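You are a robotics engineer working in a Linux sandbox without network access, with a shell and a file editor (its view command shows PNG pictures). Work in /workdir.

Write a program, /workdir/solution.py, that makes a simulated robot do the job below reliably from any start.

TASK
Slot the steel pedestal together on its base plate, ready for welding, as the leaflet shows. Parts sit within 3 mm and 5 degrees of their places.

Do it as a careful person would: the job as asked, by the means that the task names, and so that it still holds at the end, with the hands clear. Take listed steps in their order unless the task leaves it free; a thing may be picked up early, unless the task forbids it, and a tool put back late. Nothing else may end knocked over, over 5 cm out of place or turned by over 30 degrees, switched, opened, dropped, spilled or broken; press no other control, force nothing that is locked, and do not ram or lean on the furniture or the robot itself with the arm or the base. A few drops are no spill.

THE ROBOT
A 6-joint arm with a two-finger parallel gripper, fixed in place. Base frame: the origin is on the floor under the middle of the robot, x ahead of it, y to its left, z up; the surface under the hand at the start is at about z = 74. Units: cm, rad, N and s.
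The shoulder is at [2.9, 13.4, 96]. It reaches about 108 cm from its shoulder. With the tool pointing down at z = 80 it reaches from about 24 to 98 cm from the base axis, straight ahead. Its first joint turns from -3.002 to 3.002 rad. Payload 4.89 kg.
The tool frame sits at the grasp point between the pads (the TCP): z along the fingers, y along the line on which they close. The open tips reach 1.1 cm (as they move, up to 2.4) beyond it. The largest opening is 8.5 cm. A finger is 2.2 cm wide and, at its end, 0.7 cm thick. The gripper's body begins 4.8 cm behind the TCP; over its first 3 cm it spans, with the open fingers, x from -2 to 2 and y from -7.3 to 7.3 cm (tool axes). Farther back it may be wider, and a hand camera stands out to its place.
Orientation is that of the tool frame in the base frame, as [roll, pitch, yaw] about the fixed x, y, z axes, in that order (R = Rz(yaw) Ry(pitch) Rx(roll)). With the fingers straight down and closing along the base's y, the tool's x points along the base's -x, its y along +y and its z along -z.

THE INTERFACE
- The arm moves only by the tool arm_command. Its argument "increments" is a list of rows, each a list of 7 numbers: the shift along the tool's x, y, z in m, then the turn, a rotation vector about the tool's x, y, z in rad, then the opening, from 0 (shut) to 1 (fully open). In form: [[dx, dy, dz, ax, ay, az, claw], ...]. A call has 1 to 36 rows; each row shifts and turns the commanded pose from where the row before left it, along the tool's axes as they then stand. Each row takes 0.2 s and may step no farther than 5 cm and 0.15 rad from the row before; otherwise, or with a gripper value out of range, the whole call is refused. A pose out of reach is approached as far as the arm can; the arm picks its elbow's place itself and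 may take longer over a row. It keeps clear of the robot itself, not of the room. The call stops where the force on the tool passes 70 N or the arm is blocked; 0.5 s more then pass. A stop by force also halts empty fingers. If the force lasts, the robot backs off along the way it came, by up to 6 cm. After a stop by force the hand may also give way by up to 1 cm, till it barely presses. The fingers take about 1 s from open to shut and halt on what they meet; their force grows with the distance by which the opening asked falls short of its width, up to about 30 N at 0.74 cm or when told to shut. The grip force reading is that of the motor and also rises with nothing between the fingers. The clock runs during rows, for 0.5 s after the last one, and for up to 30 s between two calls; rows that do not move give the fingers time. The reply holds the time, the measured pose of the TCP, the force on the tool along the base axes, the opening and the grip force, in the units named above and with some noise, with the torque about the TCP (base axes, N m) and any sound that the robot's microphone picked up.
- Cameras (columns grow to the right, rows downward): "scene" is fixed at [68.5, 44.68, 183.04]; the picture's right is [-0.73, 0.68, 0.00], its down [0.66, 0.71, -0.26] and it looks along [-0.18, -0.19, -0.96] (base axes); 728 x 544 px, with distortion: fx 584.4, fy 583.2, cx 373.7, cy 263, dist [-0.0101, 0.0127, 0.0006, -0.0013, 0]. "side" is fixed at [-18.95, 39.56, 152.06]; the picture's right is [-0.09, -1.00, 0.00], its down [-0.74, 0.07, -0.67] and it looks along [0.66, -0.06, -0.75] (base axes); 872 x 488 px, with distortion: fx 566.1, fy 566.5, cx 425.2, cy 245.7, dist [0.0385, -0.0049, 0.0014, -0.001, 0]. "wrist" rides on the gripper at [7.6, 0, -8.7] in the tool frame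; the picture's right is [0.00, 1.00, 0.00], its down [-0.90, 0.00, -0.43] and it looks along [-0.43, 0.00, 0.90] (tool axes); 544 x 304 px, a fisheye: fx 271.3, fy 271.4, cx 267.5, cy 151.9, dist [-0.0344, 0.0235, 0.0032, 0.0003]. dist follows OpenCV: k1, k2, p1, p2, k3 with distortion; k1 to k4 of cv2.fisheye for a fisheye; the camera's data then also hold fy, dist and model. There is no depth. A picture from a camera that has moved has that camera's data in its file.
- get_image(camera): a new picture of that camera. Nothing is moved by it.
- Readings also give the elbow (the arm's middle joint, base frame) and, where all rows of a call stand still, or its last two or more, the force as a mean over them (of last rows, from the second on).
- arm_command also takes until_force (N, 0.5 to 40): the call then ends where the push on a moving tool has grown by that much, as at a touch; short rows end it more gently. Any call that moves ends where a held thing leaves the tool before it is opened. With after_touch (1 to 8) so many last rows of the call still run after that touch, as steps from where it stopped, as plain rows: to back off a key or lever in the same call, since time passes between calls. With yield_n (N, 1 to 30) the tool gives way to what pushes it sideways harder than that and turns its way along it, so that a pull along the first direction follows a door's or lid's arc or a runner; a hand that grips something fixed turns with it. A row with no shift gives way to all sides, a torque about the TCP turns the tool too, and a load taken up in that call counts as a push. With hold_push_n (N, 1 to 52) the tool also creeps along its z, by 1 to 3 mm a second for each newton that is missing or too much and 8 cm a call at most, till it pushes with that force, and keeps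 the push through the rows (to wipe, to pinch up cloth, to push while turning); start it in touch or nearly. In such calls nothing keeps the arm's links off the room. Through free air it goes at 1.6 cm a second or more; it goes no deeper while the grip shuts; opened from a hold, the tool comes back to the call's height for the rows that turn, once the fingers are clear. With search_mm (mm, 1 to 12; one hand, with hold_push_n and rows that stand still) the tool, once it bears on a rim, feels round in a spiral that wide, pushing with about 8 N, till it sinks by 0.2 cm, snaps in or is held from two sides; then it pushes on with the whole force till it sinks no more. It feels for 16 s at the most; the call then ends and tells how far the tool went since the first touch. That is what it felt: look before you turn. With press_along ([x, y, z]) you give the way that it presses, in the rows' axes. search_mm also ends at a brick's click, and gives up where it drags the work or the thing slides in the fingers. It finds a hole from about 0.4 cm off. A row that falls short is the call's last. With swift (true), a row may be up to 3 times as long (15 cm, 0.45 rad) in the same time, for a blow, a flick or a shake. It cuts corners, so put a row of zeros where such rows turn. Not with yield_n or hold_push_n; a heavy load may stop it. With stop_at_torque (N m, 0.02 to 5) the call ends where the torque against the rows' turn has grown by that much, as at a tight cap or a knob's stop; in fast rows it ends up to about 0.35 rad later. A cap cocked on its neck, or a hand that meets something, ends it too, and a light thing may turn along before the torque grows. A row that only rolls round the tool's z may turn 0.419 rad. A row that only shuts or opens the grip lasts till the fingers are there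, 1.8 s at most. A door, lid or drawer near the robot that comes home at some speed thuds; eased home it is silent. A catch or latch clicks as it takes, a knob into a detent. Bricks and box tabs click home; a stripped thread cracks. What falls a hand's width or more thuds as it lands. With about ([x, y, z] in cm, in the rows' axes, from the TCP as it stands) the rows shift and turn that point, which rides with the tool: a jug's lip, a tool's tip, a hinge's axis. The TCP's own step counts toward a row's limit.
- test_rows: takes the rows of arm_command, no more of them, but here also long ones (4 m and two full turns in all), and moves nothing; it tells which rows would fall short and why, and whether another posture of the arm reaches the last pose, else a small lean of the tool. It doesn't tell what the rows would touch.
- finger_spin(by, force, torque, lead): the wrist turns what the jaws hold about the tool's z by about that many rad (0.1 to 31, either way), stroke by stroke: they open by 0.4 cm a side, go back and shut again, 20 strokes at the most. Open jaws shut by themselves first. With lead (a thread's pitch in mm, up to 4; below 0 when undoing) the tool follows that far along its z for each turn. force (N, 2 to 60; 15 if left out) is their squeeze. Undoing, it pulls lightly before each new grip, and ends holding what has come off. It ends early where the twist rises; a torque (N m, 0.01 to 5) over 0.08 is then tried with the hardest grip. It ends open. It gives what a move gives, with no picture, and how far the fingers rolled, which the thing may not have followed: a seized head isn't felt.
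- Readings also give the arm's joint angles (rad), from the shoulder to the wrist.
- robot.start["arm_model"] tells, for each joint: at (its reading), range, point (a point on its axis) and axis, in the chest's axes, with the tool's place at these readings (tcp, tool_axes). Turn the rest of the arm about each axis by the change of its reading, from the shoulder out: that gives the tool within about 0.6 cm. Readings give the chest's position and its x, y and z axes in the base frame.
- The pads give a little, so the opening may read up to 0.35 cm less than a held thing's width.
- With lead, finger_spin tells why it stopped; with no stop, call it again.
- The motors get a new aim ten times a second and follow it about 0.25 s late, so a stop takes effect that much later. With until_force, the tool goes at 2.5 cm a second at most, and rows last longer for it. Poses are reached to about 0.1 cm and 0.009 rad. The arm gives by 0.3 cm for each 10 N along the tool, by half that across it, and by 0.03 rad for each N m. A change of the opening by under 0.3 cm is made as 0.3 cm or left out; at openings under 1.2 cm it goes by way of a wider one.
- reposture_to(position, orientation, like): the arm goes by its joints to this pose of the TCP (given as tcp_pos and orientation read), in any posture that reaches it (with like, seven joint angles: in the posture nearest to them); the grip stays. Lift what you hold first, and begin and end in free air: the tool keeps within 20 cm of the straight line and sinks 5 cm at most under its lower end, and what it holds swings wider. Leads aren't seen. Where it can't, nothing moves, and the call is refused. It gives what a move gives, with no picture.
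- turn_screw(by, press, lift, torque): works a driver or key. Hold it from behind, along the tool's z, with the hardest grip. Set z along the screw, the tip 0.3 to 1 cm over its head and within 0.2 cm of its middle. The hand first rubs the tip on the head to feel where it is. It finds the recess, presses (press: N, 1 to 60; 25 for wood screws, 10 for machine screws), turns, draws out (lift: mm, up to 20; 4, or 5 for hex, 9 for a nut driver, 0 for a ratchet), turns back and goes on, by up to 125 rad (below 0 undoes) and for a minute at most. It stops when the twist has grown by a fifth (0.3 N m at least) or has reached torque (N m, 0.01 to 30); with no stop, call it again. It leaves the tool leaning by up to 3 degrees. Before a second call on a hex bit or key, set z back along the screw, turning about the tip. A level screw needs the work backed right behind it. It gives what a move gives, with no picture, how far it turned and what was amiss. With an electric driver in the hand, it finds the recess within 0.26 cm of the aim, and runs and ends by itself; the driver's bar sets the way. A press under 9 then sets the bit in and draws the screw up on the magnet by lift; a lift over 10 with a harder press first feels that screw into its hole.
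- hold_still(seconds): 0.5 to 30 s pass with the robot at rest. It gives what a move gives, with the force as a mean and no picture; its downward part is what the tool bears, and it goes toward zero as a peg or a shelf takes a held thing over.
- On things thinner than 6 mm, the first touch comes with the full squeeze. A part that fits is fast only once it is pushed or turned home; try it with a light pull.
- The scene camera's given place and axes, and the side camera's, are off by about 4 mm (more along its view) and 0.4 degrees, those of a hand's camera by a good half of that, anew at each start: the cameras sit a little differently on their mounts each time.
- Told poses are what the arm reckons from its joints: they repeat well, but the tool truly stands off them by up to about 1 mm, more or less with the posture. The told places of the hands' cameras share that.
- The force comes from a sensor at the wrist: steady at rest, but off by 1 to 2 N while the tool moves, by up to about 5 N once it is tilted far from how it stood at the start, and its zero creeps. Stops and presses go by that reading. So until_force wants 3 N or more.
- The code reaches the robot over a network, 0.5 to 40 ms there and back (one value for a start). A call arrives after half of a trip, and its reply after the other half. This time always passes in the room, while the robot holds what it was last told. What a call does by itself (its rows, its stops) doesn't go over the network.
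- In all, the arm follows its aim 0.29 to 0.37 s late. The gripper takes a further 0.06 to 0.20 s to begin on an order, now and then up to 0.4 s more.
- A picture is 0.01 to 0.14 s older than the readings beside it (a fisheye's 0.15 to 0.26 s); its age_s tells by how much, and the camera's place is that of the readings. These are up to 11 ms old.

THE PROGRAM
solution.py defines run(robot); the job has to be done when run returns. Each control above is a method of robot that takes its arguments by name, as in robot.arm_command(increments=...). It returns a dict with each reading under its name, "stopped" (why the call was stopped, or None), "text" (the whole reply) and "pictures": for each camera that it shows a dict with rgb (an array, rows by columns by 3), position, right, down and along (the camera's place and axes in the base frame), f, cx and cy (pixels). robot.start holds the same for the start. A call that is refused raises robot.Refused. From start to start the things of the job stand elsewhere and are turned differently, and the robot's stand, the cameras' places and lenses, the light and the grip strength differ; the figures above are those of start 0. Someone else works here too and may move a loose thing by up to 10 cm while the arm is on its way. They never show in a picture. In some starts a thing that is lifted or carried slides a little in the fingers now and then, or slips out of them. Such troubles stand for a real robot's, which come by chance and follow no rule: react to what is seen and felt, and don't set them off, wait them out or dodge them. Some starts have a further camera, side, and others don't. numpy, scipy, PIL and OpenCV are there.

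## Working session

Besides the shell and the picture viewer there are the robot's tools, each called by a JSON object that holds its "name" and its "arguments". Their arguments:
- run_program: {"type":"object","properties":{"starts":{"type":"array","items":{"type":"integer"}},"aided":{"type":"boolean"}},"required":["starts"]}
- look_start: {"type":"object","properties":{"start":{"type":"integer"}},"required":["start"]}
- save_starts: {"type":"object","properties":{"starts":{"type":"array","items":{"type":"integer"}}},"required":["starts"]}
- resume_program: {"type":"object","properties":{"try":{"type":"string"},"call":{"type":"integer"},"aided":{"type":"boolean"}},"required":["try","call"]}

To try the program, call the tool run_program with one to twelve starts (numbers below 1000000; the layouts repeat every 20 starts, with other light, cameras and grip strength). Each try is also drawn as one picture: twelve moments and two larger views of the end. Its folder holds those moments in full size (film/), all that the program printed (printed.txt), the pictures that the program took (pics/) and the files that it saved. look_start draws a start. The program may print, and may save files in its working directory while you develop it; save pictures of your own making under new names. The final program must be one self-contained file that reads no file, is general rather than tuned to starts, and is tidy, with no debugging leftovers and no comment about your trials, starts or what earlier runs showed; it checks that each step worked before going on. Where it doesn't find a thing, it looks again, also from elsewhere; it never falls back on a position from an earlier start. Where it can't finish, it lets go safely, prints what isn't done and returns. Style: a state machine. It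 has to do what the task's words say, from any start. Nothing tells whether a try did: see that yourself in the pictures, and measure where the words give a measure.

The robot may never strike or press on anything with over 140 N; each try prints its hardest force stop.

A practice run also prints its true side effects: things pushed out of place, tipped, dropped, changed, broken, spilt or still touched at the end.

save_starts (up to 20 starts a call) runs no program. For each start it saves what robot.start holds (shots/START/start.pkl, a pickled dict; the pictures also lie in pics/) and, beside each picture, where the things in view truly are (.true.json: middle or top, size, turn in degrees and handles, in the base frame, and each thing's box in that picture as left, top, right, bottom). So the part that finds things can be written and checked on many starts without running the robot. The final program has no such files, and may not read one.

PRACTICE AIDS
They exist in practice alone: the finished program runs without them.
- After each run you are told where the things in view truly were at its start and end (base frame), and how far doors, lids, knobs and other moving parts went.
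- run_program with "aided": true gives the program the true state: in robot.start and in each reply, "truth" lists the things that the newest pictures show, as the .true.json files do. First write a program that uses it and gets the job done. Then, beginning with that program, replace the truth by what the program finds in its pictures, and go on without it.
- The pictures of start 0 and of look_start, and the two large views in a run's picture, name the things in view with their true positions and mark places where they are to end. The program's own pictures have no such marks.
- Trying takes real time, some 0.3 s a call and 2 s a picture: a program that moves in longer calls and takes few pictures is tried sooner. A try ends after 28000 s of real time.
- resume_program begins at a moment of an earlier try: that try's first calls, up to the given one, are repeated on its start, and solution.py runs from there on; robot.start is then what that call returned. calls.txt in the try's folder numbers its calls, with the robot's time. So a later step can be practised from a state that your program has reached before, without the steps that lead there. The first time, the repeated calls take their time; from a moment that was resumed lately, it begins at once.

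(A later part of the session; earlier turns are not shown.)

```bash
cd /workdir && sed -n 296,335p runs/020_start35/full.txt | cut -c1-230; sed -n 400,440p runs/020_start33/full.txt | cut -c1-150
```

```text
== approach lifting lug call 309 t=541.8 w=1.29
   [311] pic wrist tcp [-32.03, -11.48, 8.66] TRUE-exp [0.04, 0.02, -0.04] at [-31.96, -11.48, 2.76] yaw -45.0 tilt 0
     fit_edges ([0.086, -0.02, 0.0, -0.003, 0.0, 0.0], 1.0)
== grasp lifting lug call 311 t=546.3 w=1.89
   [316] t=553.2 5 at [-32.04, -11.55, 4.18] F [0.5, -0.5, 0.0] M [0.07, 0.07, 0.01] w 1.89 | None
== carry lifting lug call 318 t=556.6 w=0.39
   [319] t=560.9  at [7.01, -10.09, 12.87] F [-0.2, -1.5, 0.1] M [0.21, -0.05, 0.0] w 0.0 | r 18: the held thing left the tool
trouble: stopped in row 18: the held thing left the tool; the commanded pose is now the measured one
== recover lifting lug call 319 t=560.9 w=0.0
== examine  call 321 t=564.1 w=0.99 lead 1.00 [7.0, -10.1, 0.7]
   [323] pic wrist tcp [5.29, -11.49, 14.0] 
   [325] pic wrist tcp [7.1, -12.39, 13.99] 
   [327] pic wrist tcp [8.82, -11.52, 13.98] 
     find ('lifting lug', [7.0, -10.1, 0.7], 'lifting lug [9.07, -10.24, 0.2] ypr [160.2, 0.0, 90.0]', 'TRUE-exp [0.06, -0.03, -0.04] at [9.12, -10.27, 0.16] yaw -65.0 tilt 90')
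     plan ('lifting lug [9.07, -10.24, 0.2] ypr [160.2, 0.0, 90.0]', None)
     plan ('corner boss [37.91, -18.65, 1.25] ypr [-0.3, 0.0, -0.0]', ('', 'pick', '[37.9, -18.6, 3.5] lean 0 twist -14', 'w', 2.0, 'tips', [0.0, 0.0, -1.35], 'to', 'corner boss [10.3, 5.2, 1.35] ypr [10.0, 0.0, 0.0]', '[10.3, 5.2
== approach corner boss call 328 t=571.7 w=8.51
   [330] pic wrist tcp [37.96, -18.61, 8.13] TRUE-exp [-0.01, 0.11, -0.09] at [37.9, -18.54, 1.16] yaw -113.0 tilt 0
     fit_edges ([-0.061, 0.014, -0.0, -0.0, 0.0, -0.0], 0.78)
== grasp corner boss call 330 t=578.4 w=3.52
   [332] t=582.1 5 at [37.87, -18.6, 3.54] F [0.2, -0.7, 0.4] M [0.11, 0.03, 0.02] w 3.52 | None
== carry corner boss call 334 t=585.5 w=1.96
   [335] t=587.0  at [31.25, -12.87, 7.99] F [0.6, -1.0, -0.4] M [0.16, 0.06, 0.0] w 0.0 | r 5: the held thing left the tool
trouble: stopped in row 5: the held thing left the tool; the commanded pose is now the measured one
== recover corner boss call 335 t=587.0 w=0.0
== examine  call 337 t=590.0 w=0.99 lead 1.00 [31.3, -12.9, 0.7]
   [339] pic wrist tcp [29.5, -14.24, 13.55] 
   [341] pic wrist tcp [31.32, -15.12, 13.54] 
   [343] pic wrist tcp [33.09, -14.28, 13.52] 
     find ('corner boss', [31.3, -12.9, 0.7], None, 'TRUE-exp [-20.01, 1.89, 1.71] at [11.24, -10.98, 1.16] yaw -64.0 tilt 0')
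== examine  call 343 t=596.8 w=8.49 lead 1.00 [37.9, -18.6, -0.0]
   [345] pic wrist tcp [36.13, -19.99, 12.84] 
   [347] pic wrist tcp [37.85, -20.88, 12.82] 
   [349] pic wrist tcp [39.69, -20.06, 12.83] 
     find ('corner boss', [37.9, -18.6, -0.0], None, 'TRUE-exp [9.17, 19.69, 2.41] at [47.02, 1.05, 1.16] yaw 1.0 tilt 0')
== scan  call 349 t=606.0 w=8.49 lead 0.64 [29.5, -11.0, 2.9]
   [351] pic wrist tcp [29.49, -15.85, 20.26] 
     sightings ('corner boss', [])
== scan  call 351 t=609.6 w=8.49 lead 0.63 [24.0, -13.0, 0.7]
   [353] pic wrist tcp [23.98, -17.9, 18.1] 
== approach corner boss call 446 t=738.2 w=2.97
   [448] pic wrist tcp [43.89, 17.25, 7.93] TRUE-exp [-0.03, 0.15, -0.06] at [43.86, 17.23, 1.19] yaw -11.0 tilt 0
     fit_edges ([-0.089, 0.021, -0.0, -0.0, -0.0, 0.0], 0.94)
== grasp corner boss call 448 t=744.9 w=3.56
   [453] t=751.4 5 at [43.82, 17.1, 3.54] F [0.0, 0.1, 0.0] M [0.0, -0.01, 0.04] w 3.56 | None
== carry corner boss call 455 t=754.5 w=1.97
   [457] pic wrist tcp [-10.36, 5.37, 7.64] TRUE-exp [-0.09, 0.12, -0.06] at [-10.44, 5.47, 5.29] yaw 67.0 tilt 0
     fit_edges ([0.001, 0.005, 0.0, 0.001], 1.0)
== insert corner boss call 457 t=760.2 w=1.97
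   [459] t=764.5 5 at [-10.9, 5.5, 5.79] F [-1.0, 0.5, 1.3] M [-0.09, -0.09, 0.03] w 2.0 | r 12: F
   [462] t=768.1 5 at [-10.24, 5.17, 5.85] F [-0.5, 0.0, 0.3] M [0.0, -0.09, 0.02] w 0.0 | r 5: F
   [465] t=772.7 5 at [-10.46, 5.23, 5.83] F [-0.6, 0.1, 0.3] M [0.0, -0.09, 0.02] w 0.0 | r 8: F
   [470] t=779.2 5 at [-10.3, 5.37, 5.84] F [-0.1, 0.4, 0.8] M [-0.05, -0.01, 0.04] w 0.0 | r 8: F
   [472] t=782.7 5 at [-10.41, 5.09, 5.84] F [-0.5, 0.7, 0.1] M [-0.11, -0.09, 0.05] w 0.0 | r 8: F
   [474] t=786.4 5 at [-10.14, 5.27, 5.85] F [-0.4, 0.5, 0.6] M [-0.06, -0.05, 0.02] w 0.0 | r 9: F
   [476] t=790.1 5 at [-10.23, 5.0, 5.85] F [-0.8, -0.4, 0.7] M [0.06, -0.1, 0.04] w 0.0 | r 9: F
   [481] t=796.9 5 at [-9.99, 5.1, 5.85] F [-0.4, 0.1, 0.3] M [-0.06, -0.05, 0.02] w 0.0 | r 9: F
   [483] t=800.6 5 at [-10.49, 5.4, 5.86] F [-0.3, 0.0, 0.6] M [-0.02, -0.03, 0.03] w 0.0 | r 9: F
   [486] t=805.3 5 at [-10.28, 5.24, 5.86] F [-0.7, -0.2, 0.7] M [0.01, -0.08, 0.03] w 0.0 | r 9: F
   [489] t=809.9 5 at [-10.17, 5.43, 5.86] F [-0.4, -0.1, 0.6] M [-0.02, -0.06, 0.02] w 0.0 | r 8: F
   [491] t=813.6 5 at [-10.44, 4.97, 5.83] F [-0.3, 0.0, -0.3] M [0.01, -0.06, 0.05] w 0.0 | r 9: F
   [496] t=820.3 5 at [-10.58, 5.03, 5.84] F [-0.5, 0.3, 0.0] M [-0.05, -0.09, 0.02] w 0.0 | r 9: F
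   [499] t=824.9 5 at [-10.62, 5.21, 5.86] F [-0.2, -0.2, 0.6] M [-0.02, -0.02, 0.04] w 0.0 | r 9: F
   [501] t=828.5 5 at [-10.39, 5.54, 5.85] F [-0.7, -0.2, 0.7] M [-0.01, -0.1, 0.03] w 0.0 | r 8: F
   [503] t=832.1 5 at [-9.94, 5.28, 5.84] F [-0.1, -0.2, 1.0] M [-0.01, -0.01, 0.03] w 0.0 | r 8: F
   [505] t=835.6 5 at [-10.1, 5.1, 5.84] F [-0.4, 0.1, 0.1] M [-0.01, -0.08, 0.03] w 0.0 | r 8: F
   [508] t=840.2 5 at [-10.29, 4.84, 5.86] F [-0.3, -0.1, 0.5] M [0.0, -0.03, 0.04] w 0.0 | r 8: F
   [510] t=843.8 5 at [-10.07, 4.9, 5.84] F [-0.1, 0.8, 0.5] M [-0.12, -0.03, 0.04] w 0.0 | r 9: F
   [512] t=847.5 5 at [-9.99, 5.39, 5.87] F [-0.3, 0.0, 0.9] M [-0.04, -0.02, 0.03] w 0.0 | r 9: F
   [517] t=854.3 5 at [-10.16, 5.61, 5.85] F [-0.3, 0.3, 0.2] M [-0.05, -0.03, 0.03] w 0.0 | r 10: F
   [520] t=859.0 5 at [-10.63, 5.41, 5.85] F [-0.1, 0.6, -0.4] M [-0.08, -0.01, 0.04] w 0.0 | r 9: F
   [524] t=864.6 5 at [-10.52, 4.91, 5.84] F [-0.1, 0.1, 0.8] M [-0.04, -0.04, 0.04] w 0.0 | r 9: F
   [529] t=871.3 5 at [-10.61, 5.54, 5.88] F [-0.2, -0.1, 0.5] M [0.0, -0.02, 0.03] w 0.0 | r 9: F
   [534] t=878.0 5 at [-10.83, 5.12, 5.85] F [-0.4, -0.1, 0.5] M [0.01, -0.06, 0.02] w 0.0 | r 9: F
     PROBE corner boss False off [-0.53, -0.08, 2.21] touches 24 slide 1.25
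   [537] pic wrist tcp [-0.01, -3.07, 20.01] TRUE-exp [-10.36, -1.98, -16.43] at [-10.37, -5.06, 1.29] yaw -2.0 tilt 0
== put_aside corner boss call 537 t=883.0 w=0.0
== carry corner boss call 538 t=883.0 w=0.0
== set_down corner boss call 539 t=885.8 w=0.0
   [540] t=891.8 4 at [0.11, -14.05, 2.64] F [-0.4, 0.0, -0.2] M [0.01, -0.06, 0.03] w 0.0 | None
== release corner boss call 540 t=891.8 w=0.0
```

```bash
cd /workdir; ls; wc -l src/*.py; cat build.sh; cat src/p1_base.py
```

```text
build.sh
cam.py
cw.py
e1.py
ed.py
edge.py
exp7.py
fit1.py
fit2.py
fit3.py
fit4.py
fit5.py
he7.npy
ins.py
lg.py
mkres.py
mont.py
off.py
off2.py
pics
pl.py
q1.py
q10.py
q11.py
q12.py
q13.py
q14.py
q15.py
q2.py
q3.py
q8.py
q9.py
r1.py
r2.py
r3.py
r4.py
r5.py
r6.py
r7.py
runs
shots
sm.py
solution.py
src
src_v1
src_v1b
src_v2a
src_v2b
start0
sum.py
t1.py
t2.py
t3.py
t4.py
t5.py
t6.py
t7.py
truth.py
v
x_cfg.py
x_drop.py
x_frame.py
x_pat.py
x_scoop.py
xbase.py
   96 src/dev.py
  281 src/p1_base.py
   91 src/p2_find.py
  232 src/p3_parts.py
  162 src/p4_arm.py
  303 src/p5_plan.py
  458 src/p6_job.py
 1623 total
#!/bin/bash
# build.sh dev [extra files] | final
cd /workdir; cat src/p[1-9]_*.py > solution.py
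if [ "$1" != final ]; then cat src/dev.py >> solution.py; shift; for f in "$@"; do cat $f >> solution.py; done; fi
python3 -c "import ast;ast.parse(open('solution.py').read())" && wc -l solution.py
"""Slots the steel pedestal together on its base plate, in the leaflet's order.

Lengths are in cm. Poses are 4 x 4 matrices in the work frame: its origin lies on the bench under
the middle of the base plate, x runs along the plate, y away from the robot and z up. A part's own
frame sits in the middle of its top face, with x along its length.
"""
import copy
from collections import Counter
from dataclasses import dataclass, replace
from itertools import product

import cv2
import numpy as np
from numpy.linalg import inv, norm
from scipy.ndimage import map_coordinates, maximum_filter
from scipy.spatial.transform import Rotation

QUARTER = np.pi / 2


# ---------------------------------------------------------------- poses

def pose_of(x=0.0, y=0.0, z=0.0, yaw=0.0, pitch=0.0, roll=0.0):
    pose = np.eye(4)
    pose[:3, :3] = Rotation.from_euler("xyz", [roll, pitch, yaw]).as_matrix()
    pose[:3, 3] = x, y, z
    return pose


def hand_at(x, y, z, heading, lean=0.0):
    """Fingers down, the camera's side toward heading, the tips leaning that way by lean."""
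    return pose_of(x, y, z, heading, np.pi - lean)


def shifted(pose, x=0.0, y=0.0, z=0.0):
    moved = np.array(pose)
    moved[..., :3, 3] += x, y, z
    return moved


def at_height(pose, z):
    return shifted(pose, z=z - pose[2, 3])


def carried(pose, points):
    return np.asarray(points, float) @ pose[:3, :3].T + pose[:3, 3]


def turn_between(a, b):
    return Rotation.from_matrix(a[:3, :3].T @ b[:3, :3]).as_rotvec()


def poses_between(a, b, step, turn=0.14):
    """Evenly spaced poses from just after a up to b."""
    shift, spin = b[:3, 3] - a[:3, 3], turn_between(a, b)
    count = int(np.ceil(max(1, norm(shift) / step, norm(spin) / turn)))
    poses = []
    for share in np.arange(1, count + 1) / count:
        pose = shifted(a, *shift * share)
        pose[:3, :3] = a[:3, :3] @ Rotation.from_rotvec(spin * share).as_matrix()
        poses.append(pose)
    return poses


def grid(xs, ys, z):
    x, y = np.meshgrid(xs, ys)
    return np.stack([x, y, np.full(x.shape, z)], -1)


# ---------------------------------------------------------------- pictures

def bright_metal(rgb):
    """High on the steel and brass parts, low on the bench and the racks."""
    return np.maximum(1.25 * rgb[..., 0] - 0.25 * rgb[..., 2], 0)


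def dull_steel(rgb):
    """High on the base plate, low on the green bench and in dark openings."""
    return rgb[..., 0] - 0.4 * rgb[..., 1]


def bench(rgb):
    """1 on the green bench, 0 on anything else."""
    excess = (rgb[..., 1] - np.maximum(rgb[..., 0], rgb[..., 2])) / (rgb[..., 1] + 20)
    return np.clip((excess - 0.04) / 0.08, 0, 1)


def not_bench(rgb):
    return 100 * (1 - bench(rgb))


def paper(rgb):
    """1 on what is light and has little colour, 0 on anything else."""
    level = rgb.min(-1) / np.percentile(rgb.mean(-1), 90)
    return np.clip((level - 0.4) / 0.2, 0, 1) * (1 - bench(rgb))


class Picture:
    """A picture with its camera's lens and pose."""

    def __init__(self, data):
        self.rgb = np.asarray(data["rgb"], np.float32)
        self.focal = np.array([data["f"], data.get("fy", data["f"])])
        self.centre = np.array([data["cx"], data["cy"]])
        self.lens = np.array(data.get("dist", np.zeros(5)), float)
        self.fisheye = data.get("model") == "fisheye"
        self.pose = pose_of(*data["position"])
        axes = np.array([data["right"], data["down"], data["along"]]).T
        self.pose[:3, :3] = Rotation.from_matrix(axes).as_matrix()

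    @property
    def eye(self):
        return self.pose[:3, 3]

    def posed(self, pose):
        other = copy.copy(self)
        other.pose = pose
        return other

    def project(self, points):
        q = (np.asarray(points, float) - self.eye) @ self.pose[:3, :3]
        k = self.lens
        if self.fisheye:
            side = norm(q[..., :2], axis=-1) + 1e-9
            angle = np.minimum(np.arctan2(side, q[..., 2]), 1.5)
            bent = angle * np.polyval([*k[::-1], 1], angle ** 2)
            flat = q[..., :2] * (bent / side)[..., None]
        else:
            x, y = (np.clip(q[..., i] / np.maximum(q[..., 2], 1e-3), -1.3, 1.3) for i in (0, 1))
            r = x * x + y * y
            gain = 1 + r * (k[0] + r * (k[1] + r * k[4]))
            flat = np.stack([x * gain + 2 * k[2] * x * y + k[3] * (r + 2 * x * x),
                             y * gain + 2 * k[3] * x * y + k[2] * (r + 2 * y * y)], -1)
        return flat * self.focal + self.centre

    def sample(self, image, points, outside=np.nan):
        """The image's values at a two-dimensional array of points."""
        pixels = self.project(points).astype(np.float32)
        return cv2.remap(image.astype(np.float32), pixels, None, cv2.INTER_LINEAR, borderValue=outside)

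    def covered(self, boxes):
        """An image that is 1 where these boxes (pose, half sizes) show."""
        image = np.zeros(self.rgb.shape[:2], np.uint8)
        lattice = np.array(list(product(np.linspace(-1, 1, 5), repeat=3)))
        for pose, half in boxes:
            pixels = self.project(carried(pose, lattice * (half + 0.1)))
            cv2.fillConvexPoly(image, cv2.convexHull(np.rint(pixels).astype(np.int32)), 1)
        return image


# ---------------------------------------------------------------- outlines
# An outline is an array of rows: a point on an edge, the normal of the face that ends there and
# the normal of the face beyond.

def side_normals(corners):
    sides = np.roll(corners, -1, 0) - corners
    return sides[:, ::-1] * [1, -1] / norm(sides, axis=1, keepdims=True)


def polygon(corners, spacing=0.45):
    """A level face whose corners run anticlockwise, or a hole in one if they run clockwise."""
    corners, rows = np.array(corners, float), []
    for a, b, normal in zip(corners, np.roll(corners, -1, 0), side_normals(corners)):
        count = int(np.ceil(norm(b - a) / spacing))
        rows += [(*(a + (b - a) * (i + 0.5) / count), 0, 0, 0, 1, *normal, 0) for i in range(count)]
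    return np.array(rows)


def rectangle(x, y, length, width):
    return [(x + a * length / 2, y + b * width / 2) for a, b in ((-1, -1), (1, -1), (1, 1), (-1, 1))]


def slot(x, y, length, width):
    return polygon(rectangle(x, y, length, width)[::-1], 0.35)


def circle(x, y, radius, hole=False):
    angles = np.linspace(0, 2 * np.pi, 4 * int(2 + 4 * radius), endpoint=False)
    c, s, o, side = np.cos(angles), np.sin(angles), 0 * angles, -1 if hole else 1
    return np.c_[x + radius * c, y + radius * s, o, o, o, o + 1, side * c, side * s, o]


def placed(pose, outline):
    turn = pose[:3, :3].T
    return np.c_[carried(pose, outline[:, :3]), outline[:, 3:6] @ turn, outline[:, 6:] @ turn]


def underside(outline, depth):
    return outline * [1, 1, 1, 1, 1, -1, 1, 1, 1] - np.eye(9)[2] * depth


def both_ways(*outlines):
    edges = np.vstack(outlines)
    return np.vstack([edges, edges[:, [0, 1, 2, 6, 7, 8, 3, 4, 5]]])


def slab(corners, thickness, holes=()):
    """All the edges of a level plate."""
    face, normals = np.vstack([polygon(corners), *holes]), side_normals(np.array(corners, float))
    uprights = [(*corner, -thickness / 2, *before, 0, *after, 0)
                for corner, before, after in zip(corners, np.roll(normals, 1, 0), normals)]
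    return both_ways(face, underside(face, thickness), uprights)


def edge_frames(picture, outline):
    """Where the outline's points fall in the picture, and the unit normals off the face there."""
    points = outline[:, :3]
    pixels = picture.project(points)
    along = picture.project(points + 0.01 * np.cross(outline[:, 3:6], outline[:, 6:])) - pixels
    outward = picture.project(points + 0.01 * outline[:, 6:]) - pixels
    normals = along[:, ::-1] * [-1, 1] / (norm(along, axis=1, keepdims=True) + 1e-12)
    return pixels, normals * np.sign((normals * outward).sum(1, keepdims=True))


def find_edges(picture, outline, image, reach):
    """Looks up to reach pixels across each point of the outline for a step down off the face."""
    pixels, normals = edge_frames(picture, outline)
    offsets = np.arange(-reach - 1, reach + 1.01, 0.25)
    spots = pixels[:, None] + normals[:, None] * offsets[None, :, None]
    smooth = cv2.GaussianBlur(image, (0, 0), max(0.5, reach / 5))
    profile = map_coordinates(smooth, [spots[..., 1], spots[..., 0]], order=3, mode="nearest")
    steps, offsets = profile[:, :-4] - profile[:, 4:], offsets[2:-2]
    peaks = steps * (steps == maximum_filter(steps, (1, 3))) * np.exp(-0.5 * (offsets / reach) ** 2)
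    rows, best = np.arange(len(steps)), peaks[:, 1:-1].argmax(1) + 1
    before, peak, after = (steps[rows, best + i] for i in (-1, 0, 1))
    offset = offsets[best] + 0.125 * np.clip((before - after) / (before - 2 * peak + after - 1e-9), -2, 2)
    inside = ((pixels > 3) & (pixels < np.array(image.shape[::-1]) - 4)).all(1)
    found = inside & (peaks[rows, best] > 0) & (peak > 4 / max(1, reach / 4))
    return pixels + normals * offset[:, None], normals, found, inside


def fit_edges(views, guess, spread, channel, reaches):
    """Fits numbers to pictures: views(numbers) pairs each picture with the outline it should show.

    Gives the numbers and the share of the outline's points in view that lie on an edge.
    """
    guess, spread = np.array(guess, float), np.maximum(spread, 1e-5)
    numbers, images = guess.copy(), [channel(picture.rgb) for picture, _ in views(guess)]

    def misses(trial):
        return np.concatenate([((picture.project(outline[:, :3]) - spots) * normals).sum(1)[found]
                               for (picture, outline), (spots, normals, found, _) in zip(views(trial), edges)])

    for reach in reaches:
        edges = [find_edges(*view, image, reach) for view, image in zip(views(numbers), images)]
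        for _ in range(4):
            miss = misses(numbers)
            slopes = np.stack([(misses(numbers + step) - miss) / 1e-5 for step in np.eye(len(guess)) * 1e-5], 1)
            weighted = slopes.T / (1 + (miss / max(0.3, reach / 4)) ** 2)
            numbers -= np.linalg.solve(weighted @ slopes + np.diag(spread ** -2),
                                       weighted @ miss + (numbers - guess) / spread ** 2)
    return numbers, (abs(misses(numbers)) < 1).sum() / max(1, sum(inside.sum() for *_, inside in edges))


def match_outline(picture, channel, outline, place, radius, turn, boxes=()):
    """Slides and turns an outline over what a picture shows round a place, leaving out the boxes.

    Gives the best fits as pairs of a score (1 at most) and the pose that takes the outline there.
    """
    cell, height = 0.15, outline[:, 2].mean()
    sight = np.array([*place[:2], height]) - picture.eye
    shear = np.outer(height - outline[:, 2], sight[:2] / sight[2])
    extent = norm(outline[:, :2], axis=1).max()
    half = int((extent + abs(shear).max()) / cell) + 2
    span = np.arange(-int(radius / cell) - half, int(radius / cell) + half + 1) * cell
    ground = grid(place[0] + span, place[1] + span, height)
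    flat = cv2.GaussianBlur(picture.sample(np.log(channel(picture.rgb) + 30), ground), (0, 0), 0.9)
    slopes = np.nan_to_num(np.gradient(flat)[::-1]) * (1 - picture.sample(picture.covered(boxes), ground, 1))
    slopes /= norm(slopes, axis=0) + 0.04
    yaws = np.linspace(0, turn, int(turn * extent / 0.3) + 1, endpoint=False)
    scores = []
    for yaw in yaws:
        turned = placed(pose_of(yaw=yaw), outline)
        columns, rows = np.rint((turned[:, :2] + shear) / cell).astype(int).T + half
        kernels = np.zeros((2 * half + 1, 2 * half + 1, 2), np.float32)
        np.add.at(kernels, (rows, columns), -turned[:, 6:8] / norm(turned[:, 6:8], axis=1).sum())
        scores.append(sum(cv2.matchTemplate(slopes[i], kernels[..., i], cv2.TM_CCORR) for i in (0, 1)))
    best, which = np.max(scores, 0), np.argmax(scores, 0)
    peaks = np.argwhere((best > 0.15) & (best == maximum_filter(best, 9)))
    fits = [(best[i, j], pose_of(*ground[i + half, j + half, :2], yaw=yaws[which[i, j]])) for i, j in peaks]
    return sorted(fits, key=lambda fit: -fit[0])[:8]
```

```bash
cd /workdir; cat src/p2_find.py src/p3_parts.py
```

```text
# ---------------------------------------------------------------- the bench

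BENCH_HEIGHT, BENCH = 74.0, (0.0, 12.0, 120.0, 70.0)
BASE_TOP, RACK_TOP = 1.0, 1.4
BASE = (0.0, 0.0, 24.0, 14.0)
RACKS = ((-28.0, -3.0, 21.0, 25.0), (29.5, -3.0, 24.0, 25.0))
CORNERS = ((-10.3, 5.2), (10.3, 5.2), (-10.3, -5.2), (10.3, -5.2))
BASE_RIM = polygon(rectangle(*BASE), 1.0)
BASE_OUTLINE = np.vstack([BASE_RIM] + [circle(x, y, 0.72, hole=True) for x, y in CORNERS]
                         + [slot(x, y, 2.03, 0.44) for x in (-3, 3) for y in (-2, 2)]
                         + [slot(x, 0, 0.44, 2.03) for x in (-7.77, 7.77)])
LEAFLET_WIDTH, LEAFLET_HEIGHT, LEAFLET_LEAN, LEAFLET_FOOT = 42.0, 30.5, np.radians(30), 17.0


def block(x, y, length, width, top):
    """A box (pose, half sizes) that reaches from under the bench's top up to that height."""
    return pose_of(x, y, top - 5), np.array([length / 2, width / 2, 5])


def rim_boxes(frame, x, y, length, width, top):
    """Thin boxes along the four sides of a slab."""
    half, middle = np.array([length, width, top]) / 2, frame @ pose_of(x, y, top / 2)
    return [(middle @ pose_of(*side * axis * half), half * (1 - axis) + 0.15) for axis in np.eye(3)[:2] for side in (-1, 1)]


BENCH_BOX, BASE_BOX = block(0, 0, 400, 400, 0), block(*BASE, BASE_TOP)
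WALL_BOXES = [(pose_of(-112), np.array([50, 200, 200])), (pose_of(-62, -32), np.array([11, 12, 60]))]    # with the extinguisher
RACK_BOXES = ([block(*rack, RACK_TOP) for rack in RACKS] + [block(x, -11, 1.2, 5.0, 2.4) for x in (24, 35)]
              + [block(x, -14, 1.2, 1.2, 1.9) for x in (-37, -19, 19, 40)])


def on_bench(point, margin):
    return (abs(point[:2] - np.array(BENCH[:2])) < np.array(BENCH[2:]) / 2 - margin).all()


def leaflet_boxes(leaflet):
    sheet = leaflet @ pose_of(roll=-LEAFLET_LEAN) @ pose_of(z=LEAFLET_HEIGHT / 2)
    return [(sheet, np.array([LEAFLET_WIDTH, 0.6, LEAFLET_HEIGHT]) / 2),
            (leaflet @ pose_of(0, LEAFLET_FOOT / 2), np.array([LEAFLET_WIDTH, LEAFLET_FOOT, 1.0]) / 2),
            (leaflet @ pose_of(0, 12.5, 7), np.array([LEAFLET_WIDTH, 9, 14]) / 2)]


def find_fixture(pictures):
    """The pose of the base plate and its two racks as gaps in the bench's green, and a score."""
    cell = 0.5
    xs, ys = np.arange(-70, 160, cell), np.arange(-140, 140, cell)
    ground = grid(xs, ys, BASE_TOP)
    green = np.max([picture.sample(bench(picture.rgb), ground, 0) for picture in pictures], 0)
    span = np.arange(-48, 48.1, cell)
    points = grid(span, span, 0)
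    best = (-1, None)
    for yaw in np.radians(np.arange(0, 360, 1.5)):
        local = carried(pose_of(yaw=-yaw), points)
        outside = np.min([np.maximum(abs(local[..., 0] - x) - length / 2, abs(local[..., 1] - y) - width / 2)
                          for x, y, length, width in (BASE, *RACKS)], 0)
        margin, face = (outside > 0) & (outside < 2.5), (outside < 0) & (outside > -4)
        scores = cv2.filter2D(green, -1, margin / margin.sum() - face / face.sum(), borderType=cv2.BORDER_CONSTANT)
        row, column = np.unravel_index(scores.argmax(), scores.shape)
        if scores[row, column] > best[0]:
            best = (scores[row, column], pose_of(xs[column], ys[row], 0, yaw))
    return best[1], best[0]


def leaflet_border(inset):
    """Points round the leaflet's sheet, that far inside its edge, from the middle of its foot."""
    half = LEAFLET_WIDTH / 2 - inset
    flat = ([(x, y) for x in np.linspace(-19, 19, 12) for y in (inset, LEAFLET_HEIGHT - inset)]
            + [(x, y) for x in (-half, half) for y in np.linspace(2, LEAFLET_HEIGHT - 2, 10)])
    return np.array([(x, y * np.sin(LEAFLET_LEAN), y * np.cos(LEAFLET_LEAN)) for x, y in flat])


def find_leaflet(pictures):
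    """The pose of the standing leaflet, from its light outline in the pictures, and a score."""
    images = [cv2.GaussianBlur(paper(picture.rgb) - 0.5 * bench(picture.rgb), (0, 0), 1.5) for picture in pictures]

    def search(xs, ys, yaws, inset):
        feet = grid(xs, ys, 0).reshape(-1, 1, 3)
        best = (-np.inf,)
        for yaw in yaws:
            inner, outer = (feet + carried(pose_of(yaw=yaw), leaflet_border(s * inset)) for s in (1, -1))
            scores = sum(np.nan_to_num(picture.sample(image, inner) - picture.sample(image, outer)).mean(1)
                         for picture, image in zip(pictures, images))
            best = max(best, (scores.max() / len(pictures), *feet[scores.argmax(), 0, :2], yaw))
        return best

    score, x, y, yaw = search(np.arange(-50, 51, 2.0), np.arange(0, 41, 2.0), np.radians(np.arange(-60, 61, 4)), 2.0)
    near = np.arange(-3, 3.1, 0.4)
    score, x, y, yaw = search(x + near, y + near, yaw + np.radians(np.arange(-5, 5.1, 1)), 0.8)
    return pose_of(x, y, 0, yaw), score


# ---------------------------------------------------------------- the parts

UPRIGHT, LYING, UPSIDE_DOWN = 0.0, QUARTER, np.pi    # the ways to rest, as tilts about a part's x
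FULL_OPENING = 8.5


def finger_reach(opening):
    """How far the fingertips stand beyond the TCP: they swing forward as they close."""
    return 2.4 - 5.715 + np.sqrt(5.715 ** 2 - (opening / 2 - 0.6) ** 2)


@dataclass(eq=False)
class Grip:
    tips: np.ndarray         # where the fingertips end up, with the tool's axes, in the part's frame
    width: float
    cost: float = 0.0
    shallow: bool = False    # it holds only if the tips go right down to what the part lies on

    @property
    def hand(self):
        return self.tips @ pose_of(z=-finger_reach(self.width))

    @property
    def opening(self):
        return self.width + (1.0 if self.shallow else 1.5)


@dataclass(eq=False)
class Kind:
    name: str
    edges: np.ndarray
    rests: tuple
    grips: list
    seats: list
    stores: list
    depth: float             # how far it sinks into its opening
    spins: int = 2           # in how many positions round its z it looks the same

    def __post_init__(self):
        self.low, self.high = self.edges[:, :3].min(0), self.edges[:, :3].max(0)
        self.centre = (self.low + self.high) / 2
        self.turns = np.array([pose_of(yaw=2 * np.pi * i / self.spins) for i in range(self.spins)])

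    def resting(self, rest, slant=0.0, toward=0.0):
        """Its pose when it rests that way on the bench, over the origin; with a slant it leans on something."""
        pose = pose_of(roll=slant) @ pose_of(yaw=toward, roll=rest) @ pose_of(*-self.centre)
        return shifted(pose, z=-carried(pose, self.edges[:, :3])[:, 2].min())

    def leaning(self):
        """Poses in which it may be propped up on another thing, or stand on its end."""
        slants = [*product((-0.45, -0.85), np.arange(4) * QUARTER), (-1.2, 0), (-QUARTER, QUARTER)]
        return [] if self in RINGS else [self.resting(self.rests[-1], *slant) for slant in slants]

    def outline(self, pose):
        """The edges of the faces that look upward in that pose, and so are lighter than the rest."""
        face, beyond = self.edges[:, 3:6] @ pose[2, :3], self.edges[:, 6:] @ pose[2, :3]
        return self.edges[(face > 0.45) & (face - beyond > 0.35)]


def plate(name, right_half, spans, seats, stores, depth, holes=()):
    """An upright plate, from the corners of its right half going up.

    It is pinched from above or aslant. Lying flat, it is taken by its edges at one of the spans (x, height).
    """
    corners = right_half + [(-x, z) for x, z in right_half[::-1]]
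    edges = placed(pose_of(y=-0.2, roll=QUARTER), slab(corners, 0.4, holes))
    length, height = np.ptp(corners, axis=0)
    pinch = min(3.2, height - 0.8)
    grips = [Grip(hand_at(x, 0, -reach, 0), 0.4, abs(x) / 3 + (pinch - reach) / 2)
             for x in (0, -length / 5, length / 5) for reach in (pinch, 1.6)]
    grips += [Grip(hand_at(0, 0, -height / 2, 0, lean) @ pose_of(z=0.8), 0.4, 2.0) for lean in (-0.85, 0.85)]
    across = [(x, -span / 2, 0, span) for x, span in spans] + [(0, edges[:, 2].mean(), QUARTER, length)] * bool(length < 7)
    grips += [Grip(pose_of(x, 0, z, roll=-QUARTER) @ hand_at(0, 0, -0.18, heading + flip), span, abs(x) / 5 + heading / 4, True)
              for x, z, heading, span in across for flip in (0, np.pi)]
    return Kind(name, edges, (UPRIGHT, LYING), grips, seats, stores, depth)


def ring(name, radius, spigot, bore, seats):
    """A bored head on a spigot. Lying on its side, it is posed with its y upward."""
    flanks = [(side * (radius if z > -1.6 else spigot), 0, z, 0, 1, 0, side, 0, 0)
              for side in (-1, 1) for z in np.arange(-0.1, -2.5, -0.2)]
    top, end, hole = circle(0, 0, radius - 0.03), circle(0, 0, spigot), circle(0, 0, bore, hole=True)
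    edges = np.vstack([both_ways(top, underside(top, 1.6), underside(end, 2.5)), hole, underside(hole, 2.5), flanks])
    width = 2 * radius
    from_above = [Grip(hand_at(0, 0, -reach, 0), width, 2.4 * (1.35 - reach)) for reach in (1.35, 1.05, 0.8)]
    from_below = [Grip(hand_at(0, 0, -0.3, 0, np.pi), width)]
    from_the_side = [Grip(hand_at(0.55, 0, -0.8, 0, QUARTER), width),
                     Grip(hand_at(0.55, 0, -1.25, 0, QUARTER) @ pose_of(yaw=QUARTER), 2.5, 0.5)]
    grips = [replace(grip, tips=grip.tips @ pose_of(yaw=flip) @ pose_of(x), cost=grip.cost + abs(x))
             for grip in from_above + from_below + from_the_side for flip in (0, np.pi) for x in (0, -0.5, 0.5)]
    grips += [Grip(hand_at(0, 0, 0, 0, lean) @ pose_of(z=1.35 - abs(lean)), width, abs(lean)) for lean in (-0.3, 0.2, 0.4)]
    grips += [Grip(hand_at(radius - 0.92, 0, z, 0, lean) @ pose_of(yaw=flip), width)
              for z, lean in ((-1.4, QUARTER / 2), (-0.88, 3 * QUARTER / 2)) for flip in (0, np.pi)]
    return Kind(name, edges, (UPRIGHT, LYING, UPSIDE_DOWN), grips, seats, [], 0.9, spins=36)


WEB = plate("long web",
            [(2, -5), (2, -5.9), (4, -5.9), (4, -5), (7.5, -5), (7.5, 0), (5.72, 0), (5.72, -2.5), (5.28, -2.5),
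             (5.28, 0), (3.55, 0), (3.55, 0.5), (1.95, 0.5), (1.95, 0), (0.22, 0), (0.22, -2.5)],
            [(0, 5), (-5.6, 5), (5.6, 5)],
            [pose_of(0, y, 6.0) for y in (2, -2)], [pose_of(-28, y, 6.4) for y in (2, 7)], 0.9)
RIB = plate("cross rib", [(1.78, -5), (1.78, -2.5), (2.22, -2.5), (2.22, -5), (5.5, -5), (5.5, -3.75), (2.9, 0)],
            [(0, 5), (-2, 5), (2, 5)],
            [pose_of(x, 0, 6.0, QUARTER) for x in (0, -5.5, 5.5)], [pose_of(24.5, y, 5.4) for y in (-3, 2, 7)], 5.0)
END_PLATE = plate("end plate", [(1, -5.9), (1, -5), (2.9, -5), (2.9, 0)], [(0, 5.9), (-2.3, 5), (2.3, 5)],
                  [pose_of(x, 0, 6.0, QUARTER) for x in (7.77, -7.77)], [pose_of(x, -5, 6.4) for x in (-23, -33)], 0.9)
TOP_PLATE = Kind("top plate",
                 slab(rectangle(0, 0, 17, 5.6), 0.5,
                      [slot(x, y, 1.63, 0.43) for x in (-2.75, 2.75) for y in (-2, 2)]
                      + [slot(x, 0, 0.43, 1.64) for x in (-7, 7)] + [circle(x, 0, 0.87, hole=True) for x in (-2.75, 2.75)]),
                 (UPRIGHT,),
                 [Grip(hand_at(x, 0, -reach, 0), 5.6, abs(x) / 2 - reach, reach < 0.5)
                  for x in (1.7, -1.7, 3.8, -3.8, 7, -7) for reach in (1.05, 0.48)],
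                 [pose_of(0, 0, 6.5)], [pose_of(29.5, -11, 2.9)], 0.5)
BUSH = ring("wide bush", 1.25, 0.83, 0.5, [pose_of(x, 0, 8.1) for x in (-2.75, 2.75)])
LUG = plate("lifting lug",
            [(0.8, -3.8), (0.8, -3.3), (1.5, -3.3)]
            + [(1.5 * np.cos(a), 1.5 * np.sin(a) - 1.5) for a in np.radians(np.arange(0, 90, 12))], [(0, 3.8)],
            [pose_of(x, 0, 9.8, QUARTER) for x in (7, -7)], [pose_of(x, -11.5, 4.7) for x in (-24, -32)], 0.5,
            [circle(0, -1.5, 0.62, hole=True)])
BOSS = ring("corner boss", 1.0, 0.66, 0.4, [pose_of(x, y, 2.6) for x, y in CORNERS])
ORDER, RINGS = (WEB, RIB, END_PLATE, TOP_PLATE, BUSH, LUG, BOSS), (BUSH, BOSS)


@dataclass(eq=False)
class Part:
    kind: Kind
    pose: np.ndarray

    @property
    def middle(self):
        return carried(self.pose, self.kind.centre)

    @property
    def bottom(self):
        return carried(self.pose, self.kind.edges[:, :3])[:, 2].min()

    @property
    def foot(self):
        return np.array([*self.middle[:2], self.bottom])

    @property
    def box(self):
        return self.pose @ pose_of(*self.kind.centre), (self.kind.high - self.kind.low) / 2

    @property
    def rest(self):
        tilt = np.arccos(np.clip(self.pose[2, 2], -1, 1))
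        return min(self.kind.rests, key=lambda rest: abs(rest - tilt))

    def moved(self, x=0.0, y=0.0, z=0.0, yaw=0.0, pitch=0.0, roll=0.0):
        """The part shifted, and turned about its middle."""
        middle = self.middle
        return Part(self.kind, pose_of(*middle + (x, y, z), yaw, pitch, roll) @ shifted(self.pose, *-middle))

    def levelled(self):
        """The part resting squarely, if that is within what a measurement may be off."""
        yaw = np.arctan2(self.pose[1, 0], self.pose[0, 0])
        level = Part(self.kind, pose_of(yaw=yaw) @ self.kind.resting(self.rest))
        level = level.moved(*self.middle - level.middle)
        gaps = carried(level.pose, self.kind.edges[:, :3]) - carried(self.pose, self.kind.edges[:, :3])
        return level if norm(gaps, axis=1).max() < 0.3 else self

    def sits_at(self, seat, within):
        turn = min(norm(turn_between(self.pose @ turn, seat.pose)) for turn in self.kind.turns)
        return norm(self.middle - seat.middle) < within and turn < 0.15


# ---------------------------------------------------------------- finding parts

ANY_WAY, ON_THE_LEVEL = (1, 1, 1, 0.2, 0.1, 0.1), (0.5, 0.5, 0, 0.05, 0, 0)


def measure(pictures, part, spread):
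    """The part as fitted to the pictures from where it is expected, and the share of it that was seen."""
    outline = part.kind.outline(part.pose)

    def views(numbers):
        expected = placed(part.moved(*numbers).pose, outline)
        return [(picture, expected) for picture in pictures]

    numbers, share = fit_edges(views, np.zeros(6), spread, bright_metal, (5, 3, 2, 1.5))
    return part.moved(*numbers), share


def looks_yellow(picture, part):
    """Glare may whiten a boss's top, so its flank counts too."""
    inside = carried(part.pose, 0.2 * part.kind.centre + 0.8 * part.kind.edges[None, :, :3])
    red, blue = (picture.sample(picture.rgb[..., i], inside, 0) for i in (0, 2))
    return (red - blue > 0.25 * (red + 20)).mean() > 0.22


def confirm(picture, part):
    """The part as the picture shows it, or None if it is not where it is thought to be."""
    found, share = measure([picture], part, ON_THE_LEVEL)
    shift = carried(inv(part.pose), found.middle) - part.kind.centre
    if part.rest == UPRIGHT and part.kind not in (TOP_PLATE, *RINGS):
        return part if share > 0.45 and abs(shift[1]) < 0.3 else None    # seen from its end, its length tells little
    return found if share > 0.45 and norm(shift) < 0.4 else None


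def sightings(picture, kind, poses, place, radius, boxes):
    """What looks like such a part in one of the poses, turned any way, round a place and apart from the boxes.

    Gives pairs of a score and a part, the best first.
    """
    found = []
    for pose in poses:
        turn = 2 * np.pi if abs(pose[2, 2]) < 0.99 else 0 if kind in RINGS else np.pi
        pose = shifted(pose, z=place[2])
        fits = match_outline(picture, bright_metal, placed(pose, kind.outline(pose)), place, radius, turn, boxes)
        found += [(score, Part(kind, shift @ pose)) for score, shift in fits]
    found = [(score, part) for score, part in found if looks_yellow(picture, part) == (kind is BOSS)]
    return sorted(found, key=lambda sighting: -sighting[0])


def identify(pictures, kind, place, boxes, guesses):
    """Yields the parts of that kind that the pictures agree on round a place, the surest first."""

    def likeliest(poses, some_pictures, count):
        seen = [sighting for picture in some_pictures for sighting in sightings(picture, kind, poses, place, 4.5, boxes)]
        return [part for _, part in sorted(seen, key=lambda sighting: -sighting[0])[:count]]

    def fitting(parts):
        fits = sorted((measure(pictures, part, ANY_WAY) for part in parts), key=lambda fit: -fit[1])
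        return [part for part, share in fits
                if part.bottom > -0.45 and share > (0.5 if kind in RINGS and part.rest == LYING else 0.65)]

    yield from fitting(guesses + [part for rest in kind.rests for part in likeliest([kind.resting(rest)], pictures, 4)])
    yield from fitting(likeliest(kind.leaning(), pictures[1:2], 10))
```

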